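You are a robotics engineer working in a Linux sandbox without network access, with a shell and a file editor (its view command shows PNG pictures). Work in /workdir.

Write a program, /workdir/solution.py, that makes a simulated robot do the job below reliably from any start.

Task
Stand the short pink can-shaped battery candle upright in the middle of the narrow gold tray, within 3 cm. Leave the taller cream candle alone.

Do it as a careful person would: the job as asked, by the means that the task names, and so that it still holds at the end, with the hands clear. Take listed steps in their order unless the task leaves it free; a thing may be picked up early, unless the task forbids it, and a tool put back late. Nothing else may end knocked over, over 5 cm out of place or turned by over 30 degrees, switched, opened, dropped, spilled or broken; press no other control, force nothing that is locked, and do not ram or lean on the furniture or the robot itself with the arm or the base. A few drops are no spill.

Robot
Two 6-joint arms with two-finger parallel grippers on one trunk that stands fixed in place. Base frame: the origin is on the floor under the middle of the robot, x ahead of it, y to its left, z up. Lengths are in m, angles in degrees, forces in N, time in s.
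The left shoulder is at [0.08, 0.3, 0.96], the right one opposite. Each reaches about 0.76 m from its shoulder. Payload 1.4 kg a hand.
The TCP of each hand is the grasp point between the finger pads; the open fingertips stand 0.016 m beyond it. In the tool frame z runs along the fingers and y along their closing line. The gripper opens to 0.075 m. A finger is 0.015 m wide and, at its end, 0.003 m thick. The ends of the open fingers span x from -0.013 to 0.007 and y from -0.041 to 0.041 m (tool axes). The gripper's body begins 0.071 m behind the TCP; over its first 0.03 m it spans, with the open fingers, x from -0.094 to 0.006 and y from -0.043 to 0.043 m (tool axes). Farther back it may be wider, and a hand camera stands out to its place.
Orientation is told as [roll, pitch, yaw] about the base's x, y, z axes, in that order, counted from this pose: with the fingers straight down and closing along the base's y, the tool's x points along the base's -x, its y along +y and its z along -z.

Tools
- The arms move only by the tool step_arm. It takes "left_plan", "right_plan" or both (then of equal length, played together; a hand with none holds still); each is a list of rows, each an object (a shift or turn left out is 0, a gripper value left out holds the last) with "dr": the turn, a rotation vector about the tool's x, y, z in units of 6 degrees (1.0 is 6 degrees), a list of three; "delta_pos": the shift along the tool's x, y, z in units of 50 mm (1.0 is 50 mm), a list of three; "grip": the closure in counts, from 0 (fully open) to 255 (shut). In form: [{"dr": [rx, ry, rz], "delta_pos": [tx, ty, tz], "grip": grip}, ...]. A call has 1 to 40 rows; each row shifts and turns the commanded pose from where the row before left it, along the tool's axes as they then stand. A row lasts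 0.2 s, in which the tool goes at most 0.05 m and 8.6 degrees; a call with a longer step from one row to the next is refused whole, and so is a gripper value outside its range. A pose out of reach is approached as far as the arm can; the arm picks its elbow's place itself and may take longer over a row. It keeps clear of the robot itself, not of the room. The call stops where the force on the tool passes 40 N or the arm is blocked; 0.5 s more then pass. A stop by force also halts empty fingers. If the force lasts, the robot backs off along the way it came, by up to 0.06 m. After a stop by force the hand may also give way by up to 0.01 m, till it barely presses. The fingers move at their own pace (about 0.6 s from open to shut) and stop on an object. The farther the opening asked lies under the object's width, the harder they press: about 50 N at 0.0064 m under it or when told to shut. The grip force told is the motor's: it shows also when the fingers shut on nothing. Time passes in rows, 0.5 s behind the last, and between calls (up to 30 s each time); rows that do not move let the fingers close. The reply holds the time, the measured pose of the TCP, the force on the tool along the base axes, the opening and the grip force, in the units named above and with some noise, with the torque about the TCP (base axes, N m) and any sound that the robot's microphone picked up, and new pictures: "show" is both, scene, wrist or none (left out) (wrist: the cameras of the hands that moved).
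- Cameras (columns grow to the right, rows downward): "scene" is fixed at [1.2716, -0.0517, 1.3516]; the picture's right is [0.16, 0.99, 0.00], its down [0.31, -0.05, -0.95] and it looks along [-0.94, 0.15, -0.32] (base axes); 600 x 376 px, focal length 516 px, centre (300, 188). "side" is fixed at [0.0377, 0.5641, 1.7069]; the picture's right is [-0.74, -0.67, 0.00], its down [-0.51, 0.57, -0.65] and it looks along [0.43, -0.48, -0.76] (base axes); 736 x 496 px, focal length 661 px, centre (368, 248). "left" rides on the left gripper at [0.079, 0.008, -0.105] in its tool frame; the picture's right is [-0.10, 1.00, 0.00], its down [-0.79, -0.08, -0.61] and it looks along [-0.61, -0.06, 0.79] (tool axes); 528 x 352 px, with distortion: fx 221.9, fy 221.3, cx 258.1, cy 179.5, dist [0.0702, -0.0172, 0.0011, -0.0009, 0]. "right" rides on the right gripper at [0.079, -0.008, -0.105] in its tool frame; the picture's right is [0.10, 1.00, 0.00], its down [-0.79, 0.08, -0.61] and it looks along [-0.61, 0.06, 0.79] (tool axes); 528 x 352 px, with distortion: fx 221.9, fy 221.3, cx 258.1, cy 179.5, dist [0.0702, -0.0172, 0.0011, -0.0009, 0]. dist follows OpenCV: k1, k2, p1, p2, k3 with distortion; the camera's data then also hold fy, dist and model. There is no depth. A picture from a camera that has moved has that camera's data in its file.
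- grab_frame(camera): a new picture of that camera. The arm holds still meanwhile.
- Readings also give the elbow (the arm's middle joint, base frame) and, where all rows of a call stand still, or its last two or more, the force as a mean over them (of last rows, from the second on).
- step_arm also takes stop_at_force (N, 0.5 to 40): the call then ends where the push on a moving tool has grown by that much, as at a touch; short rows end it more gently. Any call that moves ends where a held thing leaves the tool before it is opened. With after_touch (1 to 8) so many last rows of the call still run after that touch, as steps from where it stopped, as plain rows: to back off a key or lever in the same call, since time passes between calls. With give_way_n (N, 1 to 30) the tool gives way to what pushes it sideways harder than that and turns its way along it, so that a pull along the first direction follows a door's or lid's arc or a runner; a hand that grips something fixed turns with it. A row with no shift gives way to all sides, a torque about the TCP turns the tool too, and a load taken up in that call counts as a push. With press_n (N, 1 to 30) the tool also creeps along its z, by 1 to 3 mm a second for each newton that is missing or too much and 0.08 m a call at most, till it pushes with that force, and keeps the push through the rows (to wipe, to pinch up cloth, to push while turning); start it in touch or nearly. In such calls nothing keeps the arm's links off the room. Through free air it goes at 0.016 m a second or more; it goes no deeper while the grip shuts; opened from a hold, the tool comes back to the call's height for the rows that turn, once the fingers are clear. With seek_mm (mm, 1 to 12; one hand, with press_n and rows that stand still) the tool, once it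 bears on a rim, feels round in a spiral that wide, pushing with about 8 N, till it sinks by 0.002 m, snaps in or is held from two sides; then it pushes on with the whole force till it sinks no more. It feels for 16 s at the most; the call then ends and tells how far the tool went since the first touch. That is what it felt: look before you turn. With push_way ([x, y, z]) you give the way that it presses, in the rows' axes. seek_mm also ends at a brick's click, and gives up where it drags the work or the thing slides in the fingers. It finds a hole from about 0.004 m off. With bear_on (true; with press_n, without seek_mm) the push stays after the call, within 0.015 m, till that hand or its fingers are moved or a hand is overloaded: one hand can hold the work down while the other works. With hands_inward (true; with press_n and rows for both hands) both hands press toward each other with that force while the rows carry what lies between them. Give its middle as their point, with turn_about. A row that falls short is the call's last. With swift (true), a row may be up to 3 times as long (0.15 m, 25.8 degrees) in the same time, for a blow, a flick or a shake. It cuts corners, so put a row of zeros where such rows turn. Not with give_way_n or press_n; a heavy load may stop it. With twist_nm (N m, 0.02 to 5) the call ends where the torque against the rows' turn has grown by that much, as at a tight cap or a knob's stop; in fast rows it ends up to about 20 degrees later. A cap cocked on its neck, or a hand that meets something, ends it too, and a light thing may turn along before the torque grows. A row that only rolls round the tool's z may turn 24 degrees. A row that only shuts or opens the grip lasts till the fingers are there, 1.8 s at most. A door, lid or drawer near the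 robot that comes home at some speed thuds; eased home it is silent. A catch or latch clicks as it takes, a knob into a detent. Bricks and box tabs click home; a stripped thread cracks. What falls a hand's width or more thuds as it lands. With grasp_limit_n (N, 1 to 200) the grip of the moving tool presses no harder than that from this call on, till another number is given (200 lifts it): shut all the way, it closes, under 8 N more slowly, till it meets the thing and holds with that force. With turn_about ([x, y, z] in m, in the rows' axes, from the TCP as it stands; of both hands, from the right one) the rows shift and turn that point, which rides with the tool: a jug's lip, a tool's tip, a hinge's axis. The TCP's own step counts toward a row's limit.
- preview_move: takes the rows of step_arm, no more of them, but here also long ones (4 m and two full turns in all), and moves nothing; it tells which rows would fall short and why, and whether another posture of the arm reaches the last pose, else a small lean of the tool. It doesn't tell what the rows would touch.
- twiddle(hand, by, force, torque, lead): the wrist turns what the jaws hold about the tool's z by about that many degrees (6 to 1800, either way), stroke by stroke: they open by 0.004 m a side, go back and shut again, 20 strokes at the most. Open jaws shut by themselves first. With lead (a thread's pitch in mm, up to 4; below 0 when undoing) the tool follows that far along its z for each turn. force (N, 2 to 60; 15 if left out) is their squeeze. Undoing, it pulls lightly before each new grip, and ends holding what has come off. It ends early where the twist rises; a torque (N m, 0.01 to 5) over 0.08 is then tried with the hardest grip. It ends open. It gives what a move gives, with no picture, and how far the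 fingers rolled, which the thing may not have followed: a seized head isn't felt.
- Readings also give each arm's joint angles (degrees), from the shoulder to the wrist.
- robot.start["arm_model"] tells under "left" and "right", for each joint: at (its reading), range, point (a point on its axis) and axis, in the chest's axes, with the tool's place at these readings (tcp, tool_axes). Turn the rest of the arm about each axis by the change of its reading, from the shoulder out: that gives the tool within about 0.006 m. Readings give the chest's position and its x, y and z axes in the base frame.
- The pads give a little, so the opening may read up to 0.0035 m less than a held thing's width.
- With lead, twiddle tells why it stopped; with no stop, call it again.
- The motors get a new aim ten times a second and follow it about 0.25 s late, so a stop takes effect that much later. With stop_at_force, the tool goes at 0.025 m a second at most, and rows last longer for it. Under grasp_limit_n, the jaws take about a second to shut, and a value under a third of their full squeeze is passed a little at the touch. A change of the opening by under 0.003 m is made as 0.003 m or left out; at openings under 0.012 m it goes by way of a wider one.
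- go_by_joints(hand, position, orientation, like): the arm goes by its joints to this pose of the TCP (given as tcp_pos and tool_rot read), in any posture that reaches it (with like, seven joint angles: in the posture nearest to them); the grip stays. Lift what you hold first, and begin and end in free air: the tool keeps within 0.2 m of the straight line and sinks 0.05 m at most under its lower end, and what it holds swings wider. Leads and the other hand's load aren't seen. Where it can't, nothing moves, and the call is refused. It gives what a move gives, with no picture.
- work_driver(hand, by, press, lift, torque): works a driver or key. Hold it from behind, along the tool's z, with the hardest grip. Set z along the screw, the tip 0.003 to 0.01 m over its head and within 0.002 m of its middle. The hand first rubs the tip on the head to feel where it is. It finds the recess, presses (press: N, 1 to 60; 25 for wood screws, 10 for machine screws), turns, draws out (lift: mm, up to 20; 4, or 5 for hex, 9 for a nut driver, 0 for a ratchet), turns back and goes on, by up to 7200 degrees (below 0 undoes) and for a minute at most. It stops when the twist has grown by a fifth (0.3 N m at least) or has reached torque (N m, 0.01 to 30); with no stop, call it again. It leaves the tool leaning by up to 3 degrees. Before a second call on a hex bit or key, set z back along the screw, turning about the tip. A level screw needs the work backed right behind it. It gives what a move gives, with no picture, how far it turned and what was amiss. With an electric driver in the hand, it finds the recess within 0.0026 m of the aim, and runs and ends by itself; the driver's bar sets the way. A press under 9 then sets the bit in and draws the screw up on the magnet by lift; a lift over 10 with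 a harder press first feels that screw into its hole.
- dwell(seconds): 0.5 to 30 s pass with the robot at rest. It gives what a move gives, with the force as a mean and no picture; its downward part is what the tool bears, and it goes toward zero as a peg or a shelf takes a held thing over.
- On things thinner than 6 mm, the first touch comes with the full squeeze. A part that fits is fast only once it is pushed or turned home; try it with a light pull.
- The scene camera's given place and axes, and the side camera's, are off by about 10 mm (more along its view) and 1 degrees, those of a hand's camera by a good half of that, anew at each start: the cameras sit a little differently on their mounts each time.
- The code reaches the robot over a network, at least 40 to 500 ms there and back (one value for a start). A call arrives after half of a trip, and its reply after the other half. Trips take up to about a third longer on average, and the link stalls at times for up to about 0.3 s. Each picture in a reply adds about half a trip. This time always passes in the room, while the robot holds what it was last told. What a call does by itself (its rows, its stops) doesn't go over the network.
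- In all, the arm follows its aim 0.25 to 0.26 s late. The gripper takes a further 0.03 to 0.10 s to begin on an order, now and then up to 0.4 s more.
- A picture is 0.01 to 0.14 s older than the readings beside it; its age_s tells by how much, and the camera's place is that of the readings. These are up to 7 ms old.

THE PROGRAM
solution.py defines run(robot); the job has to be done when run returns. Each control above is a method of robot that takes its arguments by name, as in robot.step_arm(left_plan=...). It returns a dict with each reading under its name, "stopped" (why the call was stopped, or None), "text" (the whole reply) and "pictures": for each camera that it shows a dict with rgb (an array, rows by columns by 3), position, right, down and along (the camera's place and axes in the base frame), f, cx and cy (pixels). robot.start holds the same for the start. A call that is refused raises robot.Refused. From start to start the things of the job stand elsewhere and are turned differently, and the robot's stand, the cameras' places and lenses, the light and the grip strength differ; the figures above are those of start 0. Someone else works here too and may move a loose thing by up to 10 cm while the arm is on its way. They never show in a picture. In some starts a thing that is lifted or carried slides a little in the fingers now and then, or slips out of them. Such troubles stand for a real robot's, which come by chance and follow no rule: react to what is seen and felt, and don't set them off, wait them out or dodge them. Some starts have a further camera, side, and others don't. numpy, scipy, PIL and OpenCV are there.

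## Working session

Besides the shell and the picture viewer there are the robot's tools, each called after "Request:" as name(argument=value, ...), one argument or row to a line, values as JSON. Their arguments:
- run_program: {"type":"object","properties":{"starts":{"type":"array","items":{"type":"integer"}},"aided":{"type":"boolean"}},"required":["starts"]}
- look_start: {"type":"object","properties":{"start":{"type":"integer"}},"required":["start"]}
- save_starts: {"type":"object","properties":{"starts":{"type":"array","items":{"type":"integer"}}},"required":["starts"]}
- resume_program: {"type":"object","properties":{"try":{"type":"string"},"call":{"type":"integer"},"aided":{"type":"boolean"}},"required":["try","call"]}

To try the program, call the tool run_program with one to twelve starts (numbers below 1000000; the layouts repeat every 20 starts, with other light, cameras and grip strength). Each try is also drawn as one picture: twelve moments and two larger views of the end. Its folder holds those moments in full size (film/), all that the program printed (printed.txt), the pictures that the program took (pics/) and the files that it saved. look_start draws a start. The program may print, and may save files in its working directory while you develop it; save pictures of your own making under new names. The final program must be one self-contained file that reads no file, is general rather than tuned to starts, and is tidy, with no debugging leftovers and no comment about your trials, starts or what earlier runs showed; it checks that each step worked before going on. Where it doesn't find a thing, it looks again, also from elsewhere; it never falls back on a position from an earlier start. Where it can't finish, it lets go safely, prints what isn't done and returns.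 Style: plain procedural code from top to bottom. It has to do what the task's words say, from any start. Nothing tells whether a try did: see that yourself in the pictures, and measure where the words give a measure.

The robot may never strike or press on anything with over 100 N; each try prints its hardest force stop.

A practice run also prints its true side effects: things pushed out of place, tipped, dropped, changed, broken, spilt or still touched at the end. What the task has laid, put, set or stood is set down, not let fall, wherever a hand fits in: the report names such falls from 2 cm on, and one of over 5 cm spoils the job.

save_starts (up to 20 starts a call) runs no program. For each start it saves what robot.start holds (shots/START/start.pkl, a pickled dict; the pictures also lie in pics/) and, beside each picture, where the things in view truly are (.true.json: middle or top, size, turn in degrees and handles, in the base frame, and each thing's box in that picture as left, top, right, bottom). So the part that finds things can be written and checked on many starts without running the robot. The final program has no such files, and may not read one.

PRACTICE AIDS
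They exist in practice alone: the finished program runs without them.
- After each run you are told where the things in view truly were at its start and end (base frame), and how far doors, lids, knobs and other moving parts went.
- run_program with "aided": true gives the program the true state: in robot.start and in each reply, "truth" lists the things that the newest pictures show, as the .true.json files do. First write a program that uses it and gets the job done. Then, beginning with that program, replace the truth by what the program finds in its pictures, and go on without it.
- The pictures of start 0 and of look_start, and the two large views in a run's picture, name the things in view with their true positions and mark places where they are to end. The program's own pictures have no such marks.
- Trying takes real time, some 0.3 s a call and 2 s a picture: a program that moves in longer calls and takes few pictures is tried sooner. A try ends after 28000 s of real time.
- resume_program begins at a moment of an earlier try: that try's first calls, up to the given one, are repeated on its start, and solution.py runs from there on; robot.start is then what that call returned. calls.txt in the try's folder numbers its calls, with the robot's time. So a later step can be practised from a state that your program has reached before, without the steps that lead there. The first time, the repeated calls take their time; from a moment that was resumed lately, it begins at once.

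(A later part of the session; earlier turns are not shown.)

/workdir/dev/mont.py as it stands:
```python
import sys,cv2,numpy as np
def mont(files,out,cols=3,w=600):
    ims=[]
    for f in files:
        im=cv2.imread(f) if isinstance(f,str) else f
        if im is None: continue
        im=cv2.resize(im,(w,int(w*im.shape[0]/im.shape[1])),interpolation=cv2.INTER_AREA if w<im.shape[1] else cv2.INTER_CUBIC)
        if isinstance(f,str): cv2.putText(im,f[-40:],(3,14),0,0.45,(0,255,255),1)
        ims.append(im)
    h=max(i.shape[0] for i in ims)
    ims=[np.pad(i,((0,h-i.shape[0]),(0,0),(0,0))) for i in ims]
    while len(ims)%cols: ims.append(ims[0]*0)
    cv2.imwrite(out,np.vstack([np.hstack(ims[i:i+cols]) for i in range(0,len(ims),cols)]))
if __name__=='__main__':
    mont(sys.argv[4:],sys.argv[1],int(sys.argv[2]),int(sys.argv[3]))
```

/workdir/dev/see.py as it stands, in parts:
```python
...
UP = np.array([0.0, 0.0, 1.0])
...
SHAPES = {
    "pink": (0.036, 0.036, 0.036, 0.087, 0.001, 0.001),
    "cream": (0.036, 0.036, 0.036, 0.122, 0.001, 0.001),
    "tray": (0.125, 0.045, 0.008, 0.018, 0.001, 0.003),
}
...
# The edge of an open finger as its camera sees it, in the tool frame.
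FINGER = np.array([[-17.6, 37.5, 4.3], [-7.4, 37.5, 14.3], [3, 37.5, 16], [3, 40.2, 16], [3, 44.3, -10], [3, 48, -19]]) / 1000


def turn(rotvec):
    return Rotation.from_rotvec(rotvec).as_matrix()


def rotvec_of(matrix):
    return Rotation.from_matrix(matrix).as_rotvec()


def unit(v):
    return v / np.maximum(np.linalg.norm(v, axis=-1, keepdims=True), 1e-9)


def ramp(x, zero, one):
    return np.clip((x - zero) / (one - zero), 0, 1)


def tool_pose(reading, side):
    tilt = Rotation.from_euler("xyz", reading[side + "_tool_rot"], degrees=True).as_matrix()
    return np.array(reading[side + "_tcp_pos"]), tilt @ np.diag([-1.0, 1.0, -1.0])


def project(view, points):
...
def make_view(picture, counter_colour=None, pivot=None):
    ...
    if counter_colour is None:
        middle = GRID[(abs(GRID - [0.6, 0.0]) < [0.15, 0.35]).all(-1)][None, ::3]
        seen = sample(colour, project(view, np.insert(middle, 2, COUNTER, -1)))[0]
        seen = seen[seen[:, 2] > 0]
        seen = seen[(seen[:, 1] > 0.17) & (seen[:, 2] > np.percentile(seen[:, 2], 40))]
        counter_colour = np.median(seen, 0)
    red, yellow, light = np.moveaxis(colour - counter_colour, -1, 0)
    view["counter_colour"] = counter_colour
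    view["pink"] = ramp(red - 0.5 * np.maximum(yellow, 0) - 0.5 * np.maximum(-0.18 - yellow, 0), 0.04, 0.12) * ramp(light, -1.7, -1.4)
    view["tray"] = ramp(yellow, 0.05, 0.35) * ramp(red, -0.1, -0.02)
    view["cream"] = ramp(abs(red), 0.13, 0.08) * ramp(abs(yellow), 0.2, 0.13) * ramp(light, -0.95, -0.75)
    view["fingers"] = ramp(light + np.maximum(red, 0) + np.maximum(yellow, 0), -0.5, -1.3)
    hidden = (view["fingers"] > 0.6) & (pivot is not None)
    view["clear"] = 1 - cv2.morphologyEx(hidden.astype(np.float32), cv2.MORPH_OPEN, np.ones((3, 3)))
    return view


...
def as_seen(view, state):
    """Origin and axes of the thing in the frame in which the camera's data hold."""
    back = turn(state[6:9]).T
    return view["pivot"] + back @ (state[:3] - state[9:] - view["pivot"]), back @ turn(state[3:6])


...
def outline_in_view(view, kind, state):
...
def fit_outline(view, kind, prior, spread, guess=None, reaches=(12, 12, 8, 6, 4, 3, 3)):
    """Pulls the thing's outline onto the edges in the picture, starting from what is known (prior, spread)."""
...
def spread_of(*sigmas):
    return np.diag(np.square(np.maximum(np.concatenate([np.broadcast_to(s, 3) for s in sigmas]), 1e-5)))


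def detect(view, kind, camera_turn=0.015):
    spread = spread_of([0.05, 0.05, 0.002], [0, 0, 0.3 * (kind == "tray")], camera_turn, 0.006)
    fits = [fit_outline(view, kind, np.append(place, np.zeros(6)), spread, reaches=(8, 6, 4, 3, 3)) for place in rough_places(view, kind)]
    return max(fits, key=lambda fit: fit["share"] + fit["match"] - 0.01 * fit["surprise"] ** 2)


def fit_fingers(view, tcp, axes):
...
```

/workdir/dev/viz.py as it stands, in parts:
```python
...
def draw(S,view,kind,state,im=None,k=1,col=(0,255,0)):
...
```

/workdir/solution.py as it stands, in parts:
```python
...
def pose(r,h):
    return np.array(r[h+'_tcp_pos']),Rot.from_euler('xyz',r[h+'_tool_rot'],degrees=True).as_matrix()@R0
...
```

```bash
cd /workdir; python3 - <<'E'
s=open('dev/see.py').read()
s=s.replace('''[3, 48, -19]]) / 1000
''','''[3, 48, -19]]) / 1000
HAND_EDGE = np.vstack([[-0.044, 0.0375, -0.031], FINGER, [[0.004, 0.061, -0.04], [0, 0.07, -0.06], [-0.02, 0.052, -0.088]]])
''')
s=s.replace('''    hidden = (view["fingers"] > 0.6) & (pivot is not None)
    view["clear"] = 1 - cv2.morphologyEx(hidden.astype(np.float32), cv2.MORPH_OPEN, np.ones((3, 3)))
    return view
''','''    view["clear"] = np.ones_like(light)
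    return view


def without(view, polygon):
    """The view with a polygon of pixels marked as hidden."""
    corners = [np.round(polygon).astype(np.int32)]
    clear = cv2.polylines(cv2.fillPoly(view["clear"].copy(), corners, 0), corners, True, 0, 2)
    return dict(view, clear=clear, **{kind: view[kind] * clear for kind in SHAPES})
''')
s=s.replace("* ramp(light, -1.7, -1.4)","* ramp(light, -2.3, -1.9)")
open('dev/see.py','w').write(s)
E
cat > dev/act.py <<'E'


SIDES = {"left": 1, "right": -1}
GRASP_HEIGHT = 0.065
CARRY_HEIGHT = 0.034
TRAY_FLOOR = 0.004


def base_of(side):
    return np.array([0.06, 0.3 * SIDES[side], 0.96])


def heading_to(side, place):
    x, y = place[:2] - base_of(side)[:2]
    return np.arctan2(y, x)


def leaning(heading, lean):
    """Tool axes with the fingers leaning from straight down toward heading, and closing level."""
    return turn(heading * UP) @ turn([0, -lean, 0]) @ np.diag([-1.0, 1.0, -1.0])


def slack(side, tcp, axes):
    """How much farther the arm could stretch in this pose."""
    wrist = tcp + axes @ [-0.044, 0, -0.167] - base_of(side)
    out = unit(wrist * [1, 1, 0])
    across = np.cross(UP, out)
    link = unit(axes[:, 2] - across * (across @ axes[:, 2]))
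    return 0.516 - np.linalg.norm(wrist - 0.074 * link - 0.02 * out)


def rows_between(start, end, stride):
    shift, spin = end[0] - start[0], rotvec_of(start[1].T @ end[1])
    count = int(np.clip(np.ceil(max(np.linalg.norm(shift) / stride, np.linalg.norm(spin) / 0.1)), 1, 38))
    return [
        {"delta_pos": (shift @ start[1] @ turn(spin * i / count) / count / 0.05).tolist(), "dr": (np.degrees(spin) / count / 6).tolist()}
        for i in range(count)
    ]


def step(robot, arm, rows, **options):
    arm["reading"] = robot.step_arm(**{arm["side"] + "_plan": rows}, **options)
    arm["tcp"], arm["axes"] = tool_pose(arm["reading"], arm["side"])
    r = arm["reading"]; odd = [l for l in r["text"].split("\n") if "reach" in l or "sound" in l]  #DBG
    if r["stopped"] or odd: print("   !!", r["stopped"], odd)  #DBG
    return not arm["reading"]["stopped"]


def move(robot, arm, tcp, axes, stride=0.03, **options):
    rows = rows_between((arm["tcp"], arm["axes"]), (tcp, axes), stride)
    arm["travel"] += np.linalg.norm(tcp - arm["tcp"]) + 0.3 * np.linalg.norm(rotvec_of(axes.T @ arm["axes"]))
    return step(robot, arm, rows + [{}], **options)


def hand_view(robot, arm):
    """A new view from the hand's camera, its mount corrected by where the open fingers show."""
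    picture = robot.grab_frame(camera=arm["side"])["pictures"][arm["side"]]
    view = make_view(picture, arm["counter_colour"], arm["tcp"])
    arm["counter_colour"] = view["counter_colour"]
    if arm["reading"][arm["side"] + "_grip_width"] > 0.074 and len(arm["mounts"]) < 5:
        fit = fit_fingers(view, arm["tcp"], arm["axes"])
        if fit["share"] > 0.75:
            arm["mounts"].append(fit["state"][6:].reshape(2, 3) @ arm["axes"])
    if arm["mounts"]:
        spin, shift = np.median(arm["mounts"], 0) @ arm["axes"].T
        view.update(position=view["position"] + shift, axes=turn(spin) @ view["axes"])
    view["hand"] = project(view, arm["tcp"] + np.vstack([HAND_EDGE, HAND_EDGE[::-1] * [1, -1, 1]]) @ arm["axes"].T)
    return view


def start_track(arm, kind, place, sigma):
    """Begins to follow a thing with this hand's camera, keeping what is known of the arm's error."""
    arm["state"][:6] = place[:6]
    arm["spread"][:6, 6:] = arm["spread"][6:, :6] = 0
    arm["spread"][:6, :6] = spread_of([sigma, sigma, 0.002], [0, 0, 5 * sigma * (kind == "tray")])


def track(arm, view, kind):
    drift = np.sqrt(min(arm["travel"], 0.5) + 0.005)
    spread = arm["spread"] + spread_of([0.001, 0.001, 0], [0, 0, 0.005 * (kind == "tray")], 0.05 * drift, 0.012 * drift)
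    fit = fit_outline(view, kind, arm["state"], spread, reaches=(20, 16, 12, 8, 6, 4, 3, 3))
    keep("track", view, kind, dict(fit, prior=arm["state"].copy(), prior_spread=spread))  #DBG
    if fit["match"] < 0.4:
        print("   lost", kind, fit["match"])  #DBG
        return False
    arm.update(state=fit["state"], spread=fit["spread"], travel=0.0, match=fit["match"])
    return True


def go_lookout(robot, arm):
    side = arm["side"]
    heading = np.radians(-25 * SIDES[side])
    move(robot, arm, base_of(side) + turn(heading * UP) @ [0.26, 0, 0.2], leaning(heading, np.radians(38)), 0.04)


def run(robot):
    arms = {}
    for side in SIDES:
        tcp, axes = tool_pose(robot.start, side)
        arm = arms[side] = dict(side=side, reading=robot.start, tcp=tcp, axes=axes, counter_colour=None, mounts=[], travel=0.0,
                                state=np.zeros(12), spread=spread_of(0, 0, 0.06, 0.008))
        if tcp[2] < 1.0:
            move(robot, arm, np.array([tcp[0] - 0.02, tcp[1], 1.0]), axes)
        move(robot, arm, np.array([min(tcp[0], 0.3), tcp[1], 1.14]), leaning(heading_to(side, tcp), np.radians(32)))
        go_lookout(robot, arm)
    views = {}
    for side, arm in arms.items():
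        view = hand_view(robot, arm)
        views[side] = without(view, view["hand"])
    for name in ("scene", "side"):
        if name in robot.start["pictures"]:
            views[name] = make_view(robot.grab_frame(camera=name)["pictures"][name])
    for n, v in views.items(): keep("survey_" + n, v, None, None)
    T = true_places()
    pink, tray = T["pink"], T["tray"]
    plans = []
    for side in SIDES:
        for lean in np.radians(np.arange(40, 70, 1)):
            if all(slack(side, p[:3] + h * UP, leaning(heading_to(side, p), lean)) > 0.006 for p, h in ((pink, 0.085), (tray, 0.105))):
                plans.append((lean, side))
    lean, side = min(plans)
    print(side, np.degrees(lean))
    if lean > 1.1:
        return
    arm = arms[side]
    fit = detect(views[side], "pink", 0.06)
    arm.update(state=fit["state"], spread=fit["spread"], travel=0.0)
    print("first", (fit["state"][:3] - pink[:3]) * 1000, fit["match"])
    stages = [(0.11, 0.05, 0.02), (0.06, 0.0, 0.004), (0.036, 0, 0.0015), (0.024, 0, 0.001), (0.0, 0, 0.005)]
    stage = 0
    for _ in range(20):
        heading = heading_to(side, arm["state"])
        frame = turn(heading * UP)
        error = turn(arm["state"][6:9])
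        axes = error.T @ leaning(heading, lean - arm["state"][6:9] @ frame[:, 1])
        back, above, allowed = stages[stage]
        target = arm["state"][:3] - arm["state"][9:] + frame @ [-back, 0, GRASP_HEIGHT + above]
        move(robot, arm, target, axes, 0.03 if stage == 0 else 0.008)
        view = hand_view(robot, arm)
        if not track(arm, without(view, view["hand"]) if stage < 2 else view, "pink"):
            fit = detect(without(view, view["hand"]), "pink", 0.06)
            arm.update(state=fit["state"], spread=fit["spread"], travel=0.0, match=fit["match"])
            stage = 0
        gap = (arm["state"][:3] - arm["state"][9:] + GRASP_HEIGHT * UP - arm["tcp"]) @ frame
        print(stage, "gap", gap * 1000, "miss", (arm["tcp"] - target) @ frame * 1000, "E", np.degrees(arm["state"][6:9] @ frame), "m%.2f" % arm["match"], "moved", (true_places()["pink"][:3] - pink[:3]) @ frame * 1000)
        if abs(gap[1]) < allowed:
            stage += 1
        if stage == len(stages):
            break
    origin, axes = as_seen(view, arm["state"])
    held = (origin - arm["tcp"]) @ arm["axes"], arm["axes"].T @ axes
    step(robot, arm, [{"grip": 255}, {}, {}])
    print("grip", arm["reading"][side + "_grip_width"], arm["reading"][side + "_finger_force"], held[0] * 1000)
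    here = arm["state"][:3].copy()
    tray = true_places()["tray"]
    start_track(arm, "tray", tray, 0.015)
    for k, (back, above) in enumerate([(None, 0.04), (0.09, 0.04), (0.04, 0.034), (0, 0.03), (0, 0.025), (0, 0.023), (0, 0.015), (0, 0.008), (0, 0.003), (0, 0.0), (0, 0.0), (0, 0.0), (0, 0.0)]):
        place = here if back is None else arm["state"][:3]
        heading = heading_to(side, place)
        frame = turn(heading * UP)
        error = turn(arm["state"][6:9])
        axes = leaning(heading, lean)
        axes = turn(np.cross(axes @ held[1][:, 2], UP)) @ axes
        target = place - arm["state"][9:] + frame @ [-(0.015 if back is None else back), 0, above] - axes @ held[0]
        if not move(robot, arm, target, error.T @ axes, 0.015 if k < 2 else 0.006):
            break
        view = hand_view(robot, arm)
        prior = np.concatenate([arm["tcp"] + arm["axes"] @ held[0], rotvec_of(arm["axes"] @ held[1]), np.zeros(6)])
        fit = fit_outline(view, "pink", prior, spread_of(0.005, 0.04, 0, 0))
        keep("held", view, "pink", fit)
        held = (fit["state"][:3] - arm["tcp"]) @ arm["axes"], arm["axes"].T @ turn(fit["state"][3:6])
        hull = cv2.convexHull(outline_in_view(view, "pink", fit["state"])[1].astype(np.float32))[:, 0]
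        if k:
            track(arm, without(without(view, view["hand"]), hull), "tray")
        error = turn(arm["state"][6:9])
        foot = arm["tcp"] + arm["state"][9:] + error @ arm["axes"] @ held[0]
        T = true_places()
        print(k, "held", held[0] * 1000, "%.2f" % fit["match"], "foot", (foot - arm["state"][:3]) @ frame * 1000, "true", (T["pink"][:3] - T["tray"][:3]) @ frame * 1000, T["tilt"], "miss", (arm["tcp"] - target) @ frame * 1000,
              "E", np.degrees(arm["state"][6:9] @ frame), "m%.2f" % arm["match"], "z%.1f" % (arm["tcp"][2] * 1000 - 920), arm["reading"][side + "_wrist_force"][2])
    step(robot, arm, [{"grip": 0}, {}])
    hand_view(robot, arm)
    move(robot, arm, arm["tcp"] + frame @ [-0.06, 0, 0.04], arm["axes"], 0.008)
    go_lookout(robot, arm)
    view = hand_view(robot, arm)
    keep("final", without(view, view["hand"]), None, None)
    T = true_places()
    print("end", (T["pink"][:3] - T["tray"][:3]) @ turn(T["tray"][3:]) * 1000, T["tilt"])
E
cat > dev/spy.py <<'E'


import pickle as _pickle, traceback as _tb
np.set_printoptions(precision=1, suppress=True, linewidth=250)
_KEPT, _TRUE, _LAST = [], {}, {}


def true_places():
    return dict(_TRUE)


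def _note_truth(r):
    for t in r.get("truth") or []:
        if t["name"] == "battery candle":
            k = "pink" if max(t["size"]) < 0.13 else "cream"
        elif t["name"] == "gold candle tray":
            k = "tray"
        else:
            continue
        _TRUE[k] = np.array([*t["centre"][:2], t["foot_top_z"][0], 0, 0, np.radians(t["yaw"]) * (k == "tray")])
        if k == "pink":
            _TRUE["tilt"] = t["tilt"]


def keep(tag, view, kind, fit):
    _KEPT.append(dict(tag=tag, kind=kind, fit=_pickle.loads(_pickle.dumps(fit)), true=true_places(), picture=view["_picture"], clear=view["clear"] > 0.5,
                      view={k: view[k] for k in ("position", "axes", "pivot", "counter_colour", "hand") if k in view}, reading=_LAST.get("r")))


_make_view = make_view


def make_view(picture, *a, **k):
    return dict(_make_view(picture, *a, **k), _picture=picture)


class _Spy:
    def __init__(self, robot):
        self.robot, self.start, self.Refused = robot, robot.start, robot.Refused
        _note_truth(robot.start)

    def __getattr__(self, name):
        def call(**kw):
            r = getattr(self.robot, name)(**kw)
            _note_truth(r)
            if "left_tcp_pos" in r:
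                _LAST["r"] = {k: v for k, v in r.items() if k not in ("pictures", "truth", "text")}
            return r
        return call


_run = run
_print = print
_LINES = []


def print(*a):
    _LINES.append(" ".join(str(x) for x in a))


def run(robot):
    try:
        _run(_Spy(robot))
    except Exception:
        _LINES.append(_tb.format_exc())
        raise
    finally:
        _pickle.dump(_KEPT, open("log.pkl", "wb"))
        open("debug.txt", "w").write("\n".join(_LINES) + "\n")
        _print(_LINES[-1][-200:] if _LINES else "")
E
cat dev/see.py dev/act.py dev/spy.py > solution.py; python3 -c "import solution"
```

```text
(no output)
```

Request:
run_program(
  starts=[0,14],
  aided=true,
)

```text
start 0: the program ran to its end; ended at 70 s after 54 calls; force stops 0; side effects: none; picture: runs/004_start0/film.png
truly, at the start (base frame, m): battery candle middle [0.547, 0.086, 0.976], turned -49.0 degrees; candle tray top [0.514, 0.351, 0.924], turned -103.0 degrees; gold candle tray middle [0.514, 0.351, 0.929], turned -103.0 degrees; pink candle button middle [0.536, 0.076, 1.01], slid to -0.0 (shut 0.0, open 0.002); battery candle middle [0.58, -0.092, 0.993], turned -90.0 degrees; cream candle button middle [0.565, -0.092, 1.045], slid to -0.0 (shut 0.0, open 0.002); sponge middle [0.72, -0.4, 0.936]
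truly, at the end (base frame, m): battery candle middle [0.519, 0.351, 0.98], turned -18.0 degrees; candle tray top [0.514, 0.351, 0.924], turned -103.0 degrees; pink candle button middle [0.514, 0.337, 1.014], slid to -0.0 (shut 0.0, open 0.002); cream candle button middle [0.565, -0.092, 1.045], slid to -0.0 (shut 0.0, open 0.002); battery candle middle [0.58, -0.092, 0.993], turned -90.0 degrees; gold candle tray middle [0.514, 0.351, 0.929], turned -103.0 degrees
truly, parts that move: pink candle button slides from 0 (shut) to 2 (open) mm: -0 at the start, -0 to -0 on the way, -0 at the end; cream candle button slides from 0 (shut) to 2 (open) mm: -0 at the start, -0 to -0 on the way, -0 at the end; purple gift box lid turns from 0 (shut) to 115 (open) degrees: 0.1 at the start, 0.1 to 0.1 on the way, 0.1 at the end
end [-1.1  4.9  4. ] 0

start 14: the program ran to its end; ended at 82 s after 52 calls; force stops 1, the hardest at 40 N; side effects: gift box was pushed out of place; candle tray was pushed out of place; picture: runs/004_start14/film.png
truly, at the start (base frame, m): battery candle middle [0.529, -0.063, 0.976], turned -52.0 degrees; candle tray top [0.639, 0.205, 0.924], turned -143.0 degrees; gold candle tray middle [0.639, 0.205, 0.929], turned -143.0 degrees; pink candle button middle [0.517, -0.072, 1.01], slid to -0.0 (shut 0.0, open 0.002); battery candle middle [0.68, -0.128, 0.993], turned -90.0 degrees; cream candle button middle [0.665, -0.128, 1.045], slid to -0.0 (shut 0.0, open 0.002)
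truly, at the end (base frame, m): battery candle middle [0.659, 0.254, 0.976], turned -20.0 degrees; candle tray top [0.807, 0.318, 0.924], turned -156.0 degrees; pink candle button middle [0.653, 0.24, 1.01], slid to -0.0 (shut 0.0, open 0.002); cream candle button middle [0.665, -0.128, 1.045], slid to -0.0 (shut 0.0, open 0.002); battery candle middle [0.68, -0.128, 0.993], turned -90.0 degrees
truly, parts that move: pink candle button slides from 0 (shut) to 2 (open) mm: -0 at the start, -0 to -0 on the way, -0 at the end; cream candle button slides from 0 (shut) to 2 (open) mm: -0 at the start, -0 to -0 on the way, -0 at the end; spray bottle trigger turns from 0 (shut) to 20 (open) degrees: -0 at the start, -0 to -0 on the way, -0 at the end; purple gift box lid turns from 0 (shut) to 115 (open) degrees: 0.1 at the start, 0.1 to 0.1 on the way, 0.1 at the end
end [161.2  -1.7   0. ] 0
```

```bash
cd /workdir; cat runs/004_start0/debug.txt runs/004_start14/debug.txt | tr -s ' ' | cut -c1-200
```

```text
left 40.0
first [ 7.4 18.9 -0. ] 0.8733675425289241
0 gap [108.8 -14.9 -50. ] miss [ 0.5 -0.7 2.6] E [ 3.6 1.8 -2.2] m0.79 moved [0. 0. 0.]
1 gap [60.2 -8.9 -2.6] miss [0.7 2.3 3.1] E [ 4. 2.4 -3.7] m0.76 moved [0. 0. 0.]
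1 gap [58.1 -0.1 -3.6] miss [1.9 0.1 3.4] E [ 4. 2.7 -3.8] m0.73 moved [0. 0. 0.]
2 gap [36.6 -0.5 0.1] miss [ 1.9 -0.2 -0.7] E [ 3.7 2.5 -3.9] m0.65 moved [0. 0. 0.]
3 gap [24.8 -0.2 0.5] miss [-0.4 0.1 -0.1] E [ 3.6 1.9 -3.9] m0.68 moved [0. 0. 0.]
4 gap [ 1.1 -0.7 2.9] miss [-1.2 0.4 -1.7] E [ 3.4 1.6 -4.1] m0.64 moved [0. 0. 0.]
grip 0.0704 50.1 [37.7 -0.4 49.4]
0 held [39. 0.3 47.4] 0.71 foot [ 112.1 -226.9 17.3] true [ 117.2 -229.3 12. ] 4 miss [ -2.9 0.2 -23.6] E [ 3.4 1.6 -4.1] m0.64 z82.1 -4.1
1 held [39.2 0.6 48.2] 0.72 foot [-96.4 -10.8 42.1] true [-92.7 -9.7 40. ] 2 miss [-0.2 -3.5 2.3] E [ 2.4 -0.5 -4.3] m0.95 z107.3 0.9
2 held [38.5 0.7 48.5] 0.73 foot [-44.2 -2.4 35. ] true [-41.7 -3.1 34. ] 1 miss [-4.9 -0.9 0.5] E [ 2.2 -0.2 -4.2] m0.95 z99.8 -4.0
3 held [38.7 0.6 48.3] 0.71 foot [ 3. 0.1 33.9] true [ 4. -0.5 33. ] 0 miss [1.9 0.1 3.4] E [ 2.3 0.1 -4.2] m0.97 z98.2 -4.6
4 held [38.7 0.6 47.9] 0.64 foot [ 0.7 0.8 25.6] true [ 3. -0.4 24. ] 1 miss [1.5 0.8 0.4] E [ 2.3 0.2 -4.1] m0.94 z89.7 0.2
5 held [39.4 0.2 47.8] 0.70 foot [-1.9 1. 14.3] true [ 1. -0.1 13. ] 1 miss [-0.3 0.5 -8.2] E [ 2.3 0.2 -4.1] m0.93 z78.9 -0.8
6 held [39.1 0.7 48. ] 0.71 foot [ 0.9 1.2 16.9] true [ 2. -0.2 15. ] 1 miss [ 0.7 -0. 1.9] E [ 2.3 0.2 -4.1] m0.92 z81.5 -0.4
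7 held [39. 0.4 48.2] 0.61 foot [-0.2 1. 7.4] true [ 1. -0.1 6. ] 1 miss [-0.4 0.5 -0.5] E [ 2.4 0.2 -4.1] m0.94 z72.1 -0.6
8 held [39.1 0.5 47.3] 0.58 foot [0.5 0.7 6.4] true [ 2. -0.2 4. ] 1 miss [0.6 0.7 2.5] E [ 2.4 0.1 -4.1] m0.92 z70.2 0.4
9 held [39.4 0.7 48.2] 0.64 foot [3.7 0.8 6. ] true [ 4. -0.5 3. ] 2 miss [2.3 0.5 6.7] E [ 2.4 0.1 -4.1] m0.93 z70.5 1.7
10 held [39.4 0.4 48. ] 0.61 foot [3.8 0.8 6.1] true [ 4. -0.5 3. ] 2 miss [2.2 0.6 5.8] E [ 2.5 0. -4. ] m0.94 z70.3 2.6
11 held [39.3 0.3 47.6] 0.62 foot [3.6 0.6 6.3] true [ 4. -0.5 3. ] 2 miss [2.2 0.4 5.5] E [ 2.5 -0. -4. ] m0.94 z69.8 0.2
12 held [39.5 0.4 47.9] 0.63 foot [3.8 0.7 6. ] true [ 4. -0.5 3. ] 2 miss [2.3 0.6 5.9] E [ 2.5 -0.1 -4. ] m0.93 z69.4 2.2
end [-1.1 4.9 4. ] 0
left 44.0
first [-3.6 -1.6 0.3] 0.9680551431946836
0 gap [116.2 -6.8 -42.7] miss [-0.6 -0.5 3.8] E [-1.6 6.2 -0.1] m0.89 moved [0. 0. 0.]
1 gap [64.8 -1.3 -1.5] miss [0.6 0.2 2.6] E [-2. 5.3 -0.2] m0.86 moved [0. 0. 0.]
2 gap [32.8 -0.3 -1.2] miss [3. 0.4 2.4] E [-1.9 5.2 -0.4] m0.86 moved [0. 0. 0.]
3 gap [23.8 -0.3 -0.8] miss [0.5 0.2 0.8] E [-1.8 4.9 -0.3] m0.80 moved [0. 0. 0.]
4 gap [0.9 0.9 7.3] miss [-0.9 -0.4 -5. ] E [-1.8 4.8 0.1] m0.74 moved [0. 0. 0.]
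grip 0.071 50.9 [35.1 1. 45.8]
0 held [36.4 0.1 44.9] 0.82 foot [ 59. -287.7 24.6] true [ 57.2 -280.5 19. ] 3 miss [ -4.1 -0.5 -16.1] E [-1.8 4.8 0.1] m0.74 z100.2 -2.8
1 held [40.7 1. 53.3] 0.36 foot [-87. -67.9 34.5] true [-127.2 -95.9 -1. ] 3 miss [ 3.3 -9.4 -2.2] E [-1.2 5. 1.2] m0.65 z113.4 -1.6
 lost tray 0.023719157202769132
2 held [40.3 1.7 52.9] 0.36 foot [-48. 1.9 34.8] true [-145.7 -68.5 1. ] 1 miss [-7.2 1.6 0.3] E [-0.9 5.1 1.2] m0.65 z113.3 -5.6
 lost tray 0.11538461538461539
3 held [38.2 1.8 56.5] 0.40 foot [10. 3.3 73.6] true [-140.9 -75.1 0. ] 2 miss [ 0.1 2.8 44.1] E [-0.9 5.1 1.2] m0.65 z152.6 2.2
 lost tray 0.2881972465986087
4 held [46.4 1.6 56.9] 0.42 foot [ 4.1 1.4 25.5] true [-140.6 -78.1 0. ] 1 miss [7.9 1.2 6. ] E [-0.9 5.1 1.2] m0.65 z110.8 7.9
 lost tray 0.2852827310562134
5 held [47.3 1.4 56.9] 0.40 foot [ 4. 0.4 25.6] true [-139.6 -78. 0. ] 1 miss [3.3 0.5 3.1] E [-0.9 5.1 1.2] m0.65 z111.5 5.7
 lost tray 0.3352056596337295
6 held [47.5 0.4 57. ] 0.40 foot [ 3.2 0.3 23.8] true [-139.5 -79. 0. ] 1 miss [1.4 1.2 8.8] E [-0.9 5.1 1.2] m0.65 z109.8 4.0
 lost tray 0.3500781408170374
7 held [49. 1.7 56.9] 0.39 foot [ 2.2 0.6 21.7] true [-139.5 -79. 0. ] 0 miss [ 1.3 -1.1 14.6] E [-0.9 5.1 1.2] m0.65 z108.7 12.9
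 lost tray 0.31916331037690365
8 held [53.4 2.3 58.8] 0.43 foot [ 8.2 1.8 16.1] true [-139.4 -80. 0. ] 0 miss [ 5.6 0.5 17.4] E [-0.9 5.1 1.2] m0.65 z107.4 13.5
 lost tray 0.30425927639007566
9 held [56.5 2.4 59.8] 0.43 foot [ 7.8 1.7 12.4] true [-139.5 -79. 0. ] 0 miss [ 5.3 0.5 15.1] E [-0.9 5.1 1.2] m0.65 z106.5 15.7
 lost tray 0.3320178750120563
10 held [58.6 2.5 59.7] 0.41 foot [ 7.7 1.9 10.4] true [-139.4 -80. 0. ] 1 miss [ 5.7 1. 11.7] E [-0.9 5.1 1.2] m0.65 z105.9 16.3
11 held [59.5 3. 60.3] 0.46 foot [ 1.5 -6.5 -6.7] true [-139.4 -80. 0. ] 1 miss [4.1 0.9 9.5] E [-2.3 6. 3.8] m0.45 z105.1 14.1
12 held [60.3 2.5 60. ] 0.44 foot [ 0. -7.8 -6.9] true [-140.8 -78.6 0. ] 1 miss [ 2.2 -3.8 -6. ] E [-2.3 6.3 3.7] m0.47 z105.8 15.0
 !! stopped in row 2 (left hand): the force on the tool passed its limit at 40 N (the readings are from after the stop); the commanded pose is now the measured one []
end [161.2 -1.7 0. ] 0
```

```bash
cd /workdir; cat > dev/show.py <<'E'
import sys,pickle,importlib;sys.path.insert(0,'dev')
import numpy as np,see as S,viz,cv2
from mont import mont
def load(run): return pickle.load(open(f'runs/{run}/log.pkl','rb'))
def view_of(e):
    v=S.make_view(e['picture'],e['view']['counter_colour'],e['view']['pivot']);v.update(e['view'])
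    v['clear']=e['clear'].astype(np.float32)
    for k in S.SHAPES:v[k]=v[k]*v['clear']
    return v
def pic(e,i,k=1):
    v=view_of(e)
    im=viz.draw(S,v,e['kind'],e['fit']['state'],None,k) if e['fit'] else np.ascontiguousarray(e['picture']['rgb'][...,::-1])
    if 'hand' in v: im=np.ascontiguousarray(im[::-1,::-1])
    cv2.putText(im,f"{i} {e['tag']} {e['kind']}",(3,14),0,.5,(0,255,255),1);return im
if __name__=='__main__':
    L=load(sys.argv[1])
    if len(sys.argv)==2: print(' '.join(f"{i}:{e['tag']}/{e['kind']}" for i,e in enumerate(L)))
    else: mont([pic(L[int(i)],i) for i in sys.argv[2:]],'dev/a.png',3,528)
E
python3 dev/show.py 004_start14; python3 dev/show.py 004_start14 0 1 8 9 10 11 12 14 16
```

```text
0:survey_left/None 1:survey_right/None 2:survey_scene/None 3:survey_side/None 4:track/pink 5:track/pink 6:track/pink 7:track/pink 8:track/pink 9:held/pink 10:held/pink 11:track/tray 12:held/pink 13:track/tray 14:held/pink 15:track/tray 16:held/pink 17:track/tray 18:held/pink 19:track/tray 20:held/pink 21:track/tray 22:held/pink 23:track/tray 24:held/pink 25:track/tray 26:held/pink 27:track/tray 28:held/pink 29:track/tray 30:held/pink 31:track/tray 32:held/pink 33:track/tray 34:final/None
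```

View /workdir/dev/a.png

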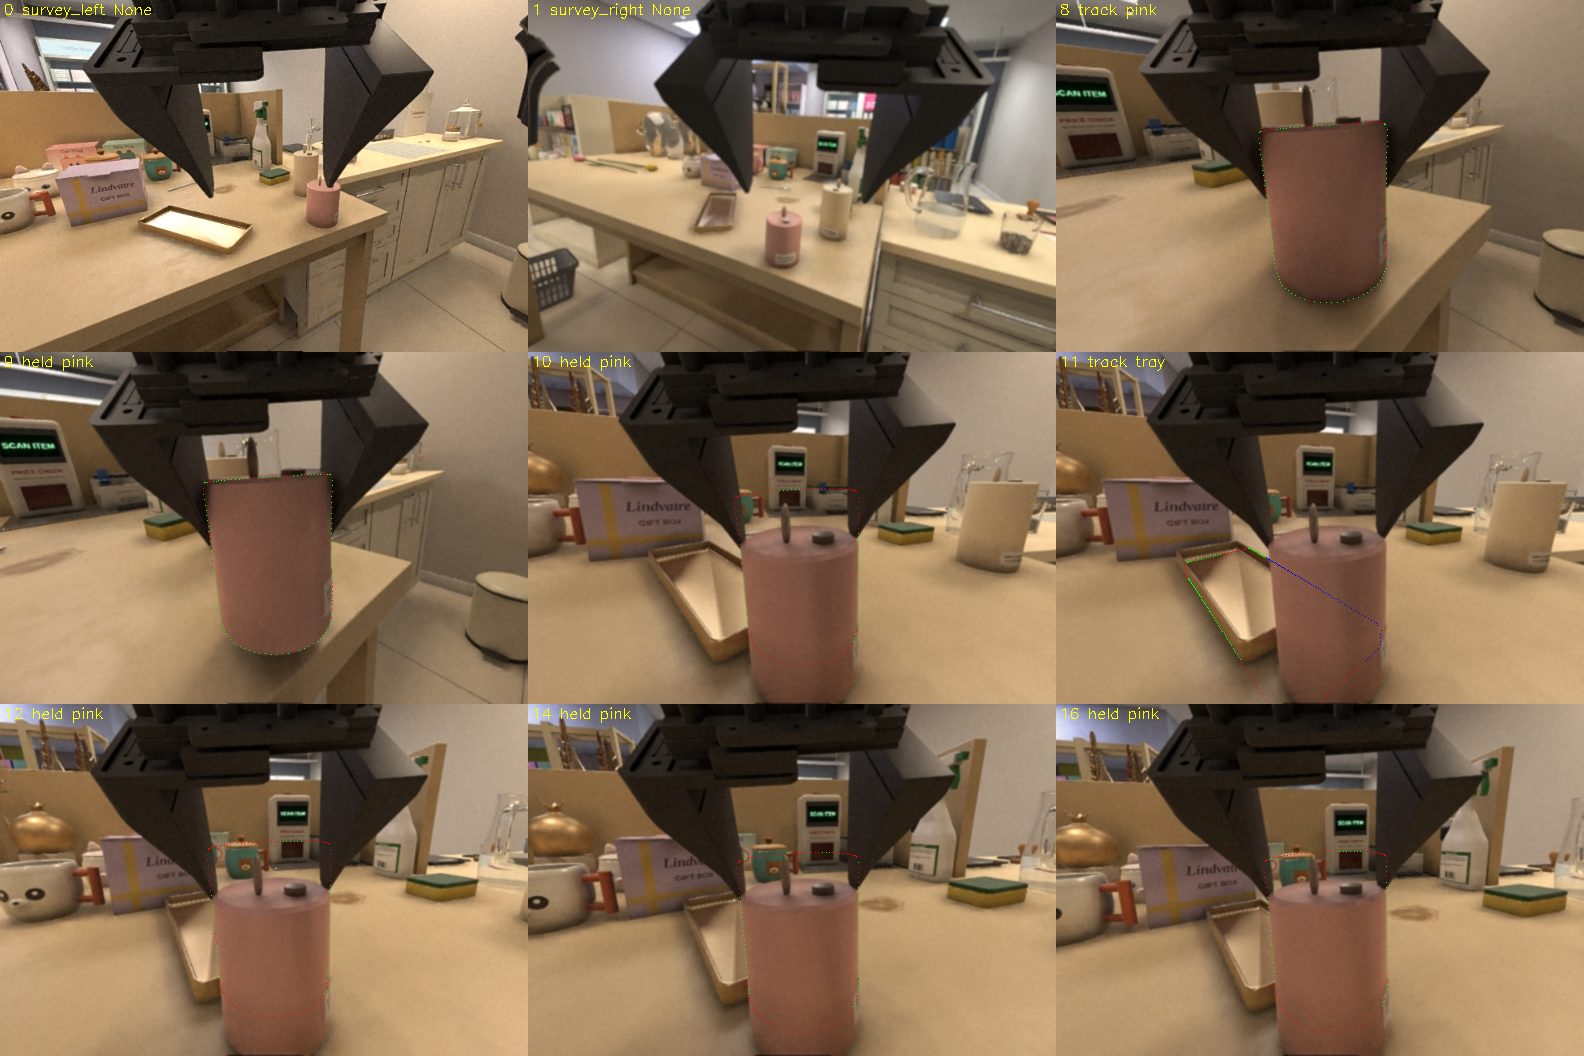

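```bash
cd /workdir; python3 -c "
import sys;sys.path.insert(0,'dev')
from show import *
L=load('004_start14')
for i in (8,9,10,12,14,16,18):
    e=L[i];r=e['reading'];print(i,r['time'],r['left_grip_width'],r['left_finger_force'],r['left_wrist_force'],r['left_tcp_pos'],e['true']['pink'][:3],e['true']['tray'][:3])
print(r.keys())
"; sed -n 22,30p runs/004_start14/calls.txt
```

```text
8 30.3 0.075 0.1 [-4.1, 4.1, -3.6] [0.5276, -0.0776, 0.9963] [ 0.529 -0.063  0.92 ] [0.639 0.205 0.92 ]
9 35.2 0.071 51.5 [-2.1, 1.9, -2.8] [0.5123, -0.0661, 1.0202] [ 0.509 -0.05   0.939] [0.639 0.205 0.92 ]
10 40.9 0.0703 51.0 [-0.2, -0.4, -1.6] [0.5557, 0.2024, 1.0334] [0.555 0.201 0.919] [0.696 0.275 0.92 ]
12 45.4 0.0703 50.9 [-8.3, -0.5, -5.6] [0.605, 0.2584, 1.0333] [0.604 0.257 0.921] [0.756 0.31  0.92 ]
14 49.0 0.0703 50.6 [-9.4, 0.4, 2.2] [0.6519, 0.2544, 1.0726] [0.637 0.255 0.92 ] [0.785 0.315 0.92 ]
16 52.9 0.0703 51.1 [-1.8, 1.0, 7.9] [0.6552, 0.2526, 1.0308] [0.652 0.254 0.92 ] [0.8   0.317 0.92 ]
18 55.1 0.0703 50.6 [-1.3, 0.4, 5.7] [0.6558, 0.2517, 1.0315] [0.653 0.254 0.92 ] [0.8   0.317 0.92 ]
dict_keys(['stopped', 'time', 'left_tcp_pos', 'left_tool_rot', 'left_wrist_force', 'left_torque', 'left_grip_width', 'left_finger_force', 'left_joint angles', 'left_elbow', 'right_tcp_pos', 'right_tool_rot', 'right_wrist_force', 'right_torque', 'right_grip_width', 'right_finger_force', 'right_joint angles', 'right_elbow', "left joints allow a turn about the tool's z of", 'chest position', 'chest axes'])
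22 35.2 s step_arm
23 35.7 s grab_frame
24 40.9 s step_arm
25 41.4 s grab_frame
26 45.4 s step_arm
27 45.9 s grab_frame
28 49.0 s step_arm
29 49.5 s grab_frame
30 52.9 s step_arm
```

```bash
cd /workdir; python3 -c "
import sys;sys.path.insert(0,'dev')
from show import *
L=load('004_start14')
for i in (8,9,10,12,14,16,18,24,30):
    e=L[i];r=e['reading'];print(i,r['left_tcp_pos'],r['left_tool_rot'],r['left_joint angles'],r['left_torque'],e['picture']['position'],e['picture']['along'])
"; python3 dev/mont.py dev/a.png 3 600 $(ls runs/004_start14/film/*.png | sed -n 5,10p)
```

```text
8 [0.5276, -0.0776, 0.9963] [2.3, -43.2, -39.8] [39.5, 52.7, 0.0, 32.1, 52.0, 92.2, -0.2] [0.0, -0.02, -0.05] [0.4302 0.008  1.0207] [ 0.7413 -0.6523 -0.1579]
9 [0.5123, -0.0661, 1.0202] [2.5, -40.6, -40.1] [39.6, 55.8, 0.0, 18.8, 64.7, 92.1, -0.4] [-0.03, -0.05, 0.03] [0.4157 0.0193 1.0497] [ 0.7325 -0.6496 -0.2035]
10 [0.5557, 0.2024, 1.0334] [-3.2, -44.4, -8.3] [10.4, 21.7, 0.0, 75.1, 38.6, 88.2, 1.5] [-0.05, -0.01, -0.02] [0.4292 0.2346 1.0535] [ 0.9601 -0.2452 -0.1339]
12 [0.605, 0.2584, 1.0333] [-0.1, -44.0, -6.7] [3.9, 33.4, 0.0, 57.4, 45.2, 87.9, -2.0] [-0.04, -0.06, 0.08] [0.4767 0.2817 1.0553] [ 0.9739 -0.1753 -0.1441]
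14 [0.6519, 0.2544, 1.0726] [0.5, -49.9, -7.3] [4.0, 50.7, 0.0, 21.0, 58.4, 87.9, -2.2] [0.03, 0.24, 0.03] [0.5245 0.2778 1.0848] [ 0.9836 -0.1794 -0.018 ]
16 [0.6552, 0.2526, 1.0308] [0.3, -47.0, -7.4] [4.1, 47.8, 0.0, 35.2, 50.0, 87.9, -2.2] [0.12, 0.35, 0.04] [0.526  0.2769 1.0458] [ 0.9788 -0.1831 -0.0917]
18 [0.6558, 0.2517, 1.0315] [0.3, -46.9, -7.5] [4.2, 48.7, 0.0, 33.4, 51.1, 87.9, -2.3] [0.05, 0.21, 0.03] [0.5271 0.276  1.0463] [ 0.9782 -0.1847 -0.0952]
24 [0.6586, 0.251, 1.0274] [1.3, -50.2, -8.0] [4.4, 42.8, 0.0, 46.9, 40.1, 88.6, -2.3] [0.21, 0.33, 0.01] [0.5289 0.2748 1.0349] [ 0.983  -0.1794 -0.038 ]
30 [0.6569, 0.252, 1.0251] [0.1, -52.7, -7.6] [4.0, 38.9, 0.0, 55.7, 32.8, 87.3, -2.2] [0.41, 0.19, 0.08] [0.5276 0.2767 1.0265] [ 0.9821 -0.1881  0.0062]
```

View /workdir/dev/a.png

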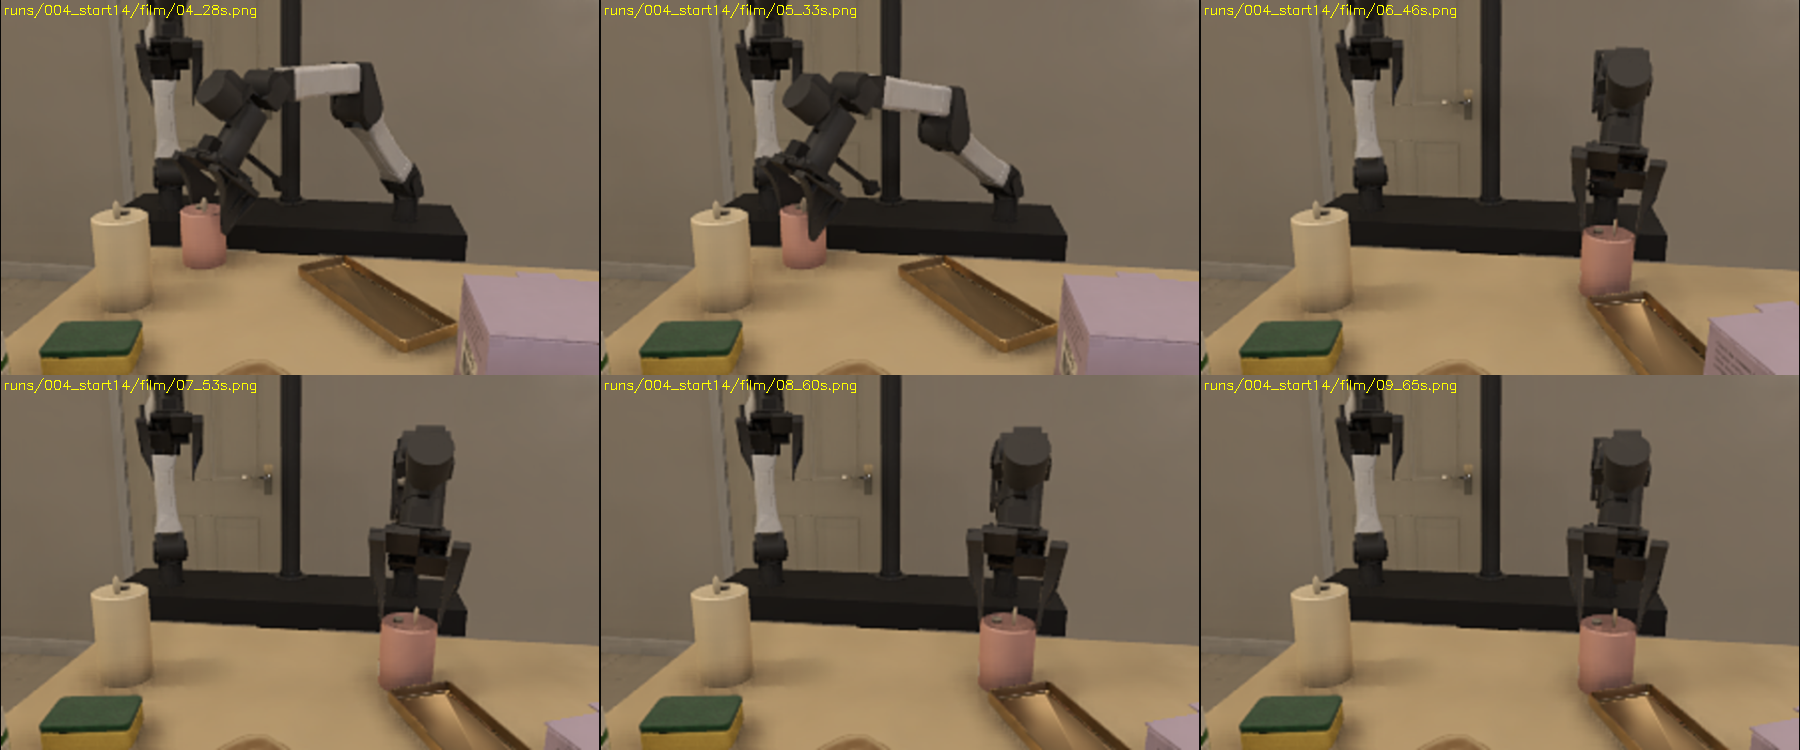

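```bash
cd /workdir; cat > solution.py <<'E'
def run(robot):
    def show(r):
        c=[t for t in r.get('truth',[]) if t['name']=='battery candle' and t['size'][2]<0.13]
        p=r['pictures'].get('left',{})
        print(r.get('time'),r.get('left_tcp_pos'),r.get('left_joint angles'),r.get('left_wrist_force'),p.get('position'),p.get('age_s'),c and c[0]['centre'])
    show(robot.start); print([l for l in robot.start['text'].split('\n') if ':' not in l[:22]])
    for i in range(5): show(robot.grab_frame(camera='left'))
    for i in range(4): show(robot.dwell(seconds=0.5))
    for i in range(2): show(robot.step_arm(left_plan=[{}],show='wrist'))
E
```

```text
(no output)
```

Request:
resume_program(
  try="004_start14",
  call=28,
  aided=true,
)

```text
start 14: the program ran to its end; ended at 61 s after 11 calls; force stops 0; side effects: gift box was pushed out of place; candle tray was pushed out of place; led pink is still touched; picture: runs/005_start14/film.png
truly, at the start (base frame, m): battery candle middle [0.529, -0.063, 0.976], turned -52.0 degrees; candle tray top [0.639, 0.205, 0.924], turned -143.0 degrees; gold candle tray middle [0.639, 0.205, 0.929], turned -143.0 degrees; pink candle button middle [0.517, -0.072, 1.01], slid to -0.0 (shut 0.0, open 0.002); battery candle middle [0.68, -0.128, 0.993], turned -90.0 degrees; cream candle button middle [0.665, -0.128, 1.045], slid to -0.0 (shut 0.0, open 0.002)
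truly, at the end (base frame, m): battery candle middle [0.637, 0.255, 0.977], turned -17.0 degrees; candle tray top [0.786, 0.315, 0.924], turned -158.0 degrees; pink candle button middle [0.633, 0.241, 1.011], slid to -0.0 (shut 0.0, open 0.002); gold candle tray middle [0.786, 0.315, 0.929], turned -158.0 degrees; china spoon middle [0.93, 0.18, 0.924], turned -70.0 degrees; purple gift box lid middle [0.934, 0.417, 1.036], turned to 0.1 degrees (shut 0.0, open 115.0); gift box middle [0.94, 0.42, 0.978], turned -68.0 degrees; orange-handled panda mug middle [0.867, 0.545, 0.96], turned -90.0 degrees; cream candle button middle [0.665, -0.128, 1.045], slid to -0.0 (shut 0.0, open 0.002); battery candle middle [0.68, -0.128, 0.993], turned -90.0 degrees; sponge middle [0.82, -0.1, 0.936]; wooden mug lid middle [1.07, 0.25, 1.015], turned -82.0 degrees; bear mug middle [1.07, 0.234, 0.961], turned -82.0 degrees; wooden mug lid middle [1.061, 0.4, 1.032], turned -95.0 degrees; cat mug middle [1.057, 0.384, 0.97], turned -95.0 degrees
truly, parts that move: pink candle button slides from 0 (shut) to 2 (open) mm: -0 at the start, -0 to -0 on the way, -0 at the end; cream candle button slides from 0 (shut) to 2 (open) mm: -0 at the start, -0 to -0 on the way, -0 at the end; spray bottle trigger turns from 0 (shut) to 20 (open) degrees: -0 at the start, -0 to -0 on the way, -0 at the end; purple gift box lid turns from 0 (shut) to 115 (open) degrees: 0.1 at the start, 0.1 to 0.1 on the way, 0.1 at the end
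49.0 [0.6518, 0.2545, 1.0729] [4.0, 50.7, 0.0, 21.0, 58.4, 87.9, -2.2] [-11.0, 0.3, 2.4] None None [0.637, 0.255, 0.977]
["left joints allow a turn about the tool's z of: [110.0, -120.0]"]
None None None None [0.5245 0.2778 1.0847] 0.037 [0.637, 0.255, 0.977]
None None None None [0.5222 0.278  1.0686] 0.025 [0.637, 0.255, 0.977]
None None None None [0.519  0.2781 1.0568] 0.029 [0.637, 0.255, 0.977]
None None None None [0.519  0.2781 1.0568] 0.024 [0.637, 0.255, 0.977]
None None None None [0.5191 0.2781 1.0568] 0.038 [0.637, 0.255, 0.977]
53.8 [0.6477, 0.2548, 1.037] [4.0, 51.7, 0.0, 24.9, 58.7, 87.9, -2.2] [-32.9, 2.1, -13.1] None None [0.637, 0.255, 0.977]
55.2 [0.6478, 0.2548, 1.037] [4.0, 51.7, 0.0, 24.9, 58.7, 87.9, -2.3] [-32.7, 2.4, -13.7] None None [0.637, 0.255, 0.977]
56.6 [0.6478, 0.2548, 1.037] [4.0, 51.7, 0.0, 24.9, 58.7, 87.9, -2.3] [-32.5, 2.0, -13.8] None None [0.637, 0.255, 0.977]
58.2 [0.6479, 0.2548, 1.037] [4.0, 51.8, 0.0, 24.9, 58.7, 87.9, -2.3] [-33.4, 1.3, -13.8] None None [0.637, 0.255, 0.977]
59.3 [0.6479, 0.2548, 1.037] [4.0, 51.8, 0.0, 24.8, 58.7, 87.9, -2.3] [-32.0, 2.0, -13.2] [0.5193 0.2783 1.0567] 0.039 [0.637, 0.255, 0.977]
60.7 [0.648, 0.2548, 1.037] [4.0, 51.8, 0.0, 24.8, 58.6, 88.0, -2.3] [-33.5, 1.0, -13.2] [0.5194 0.2783 1.0566] 0.031 [0.637, 0.255, 0.977]
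```

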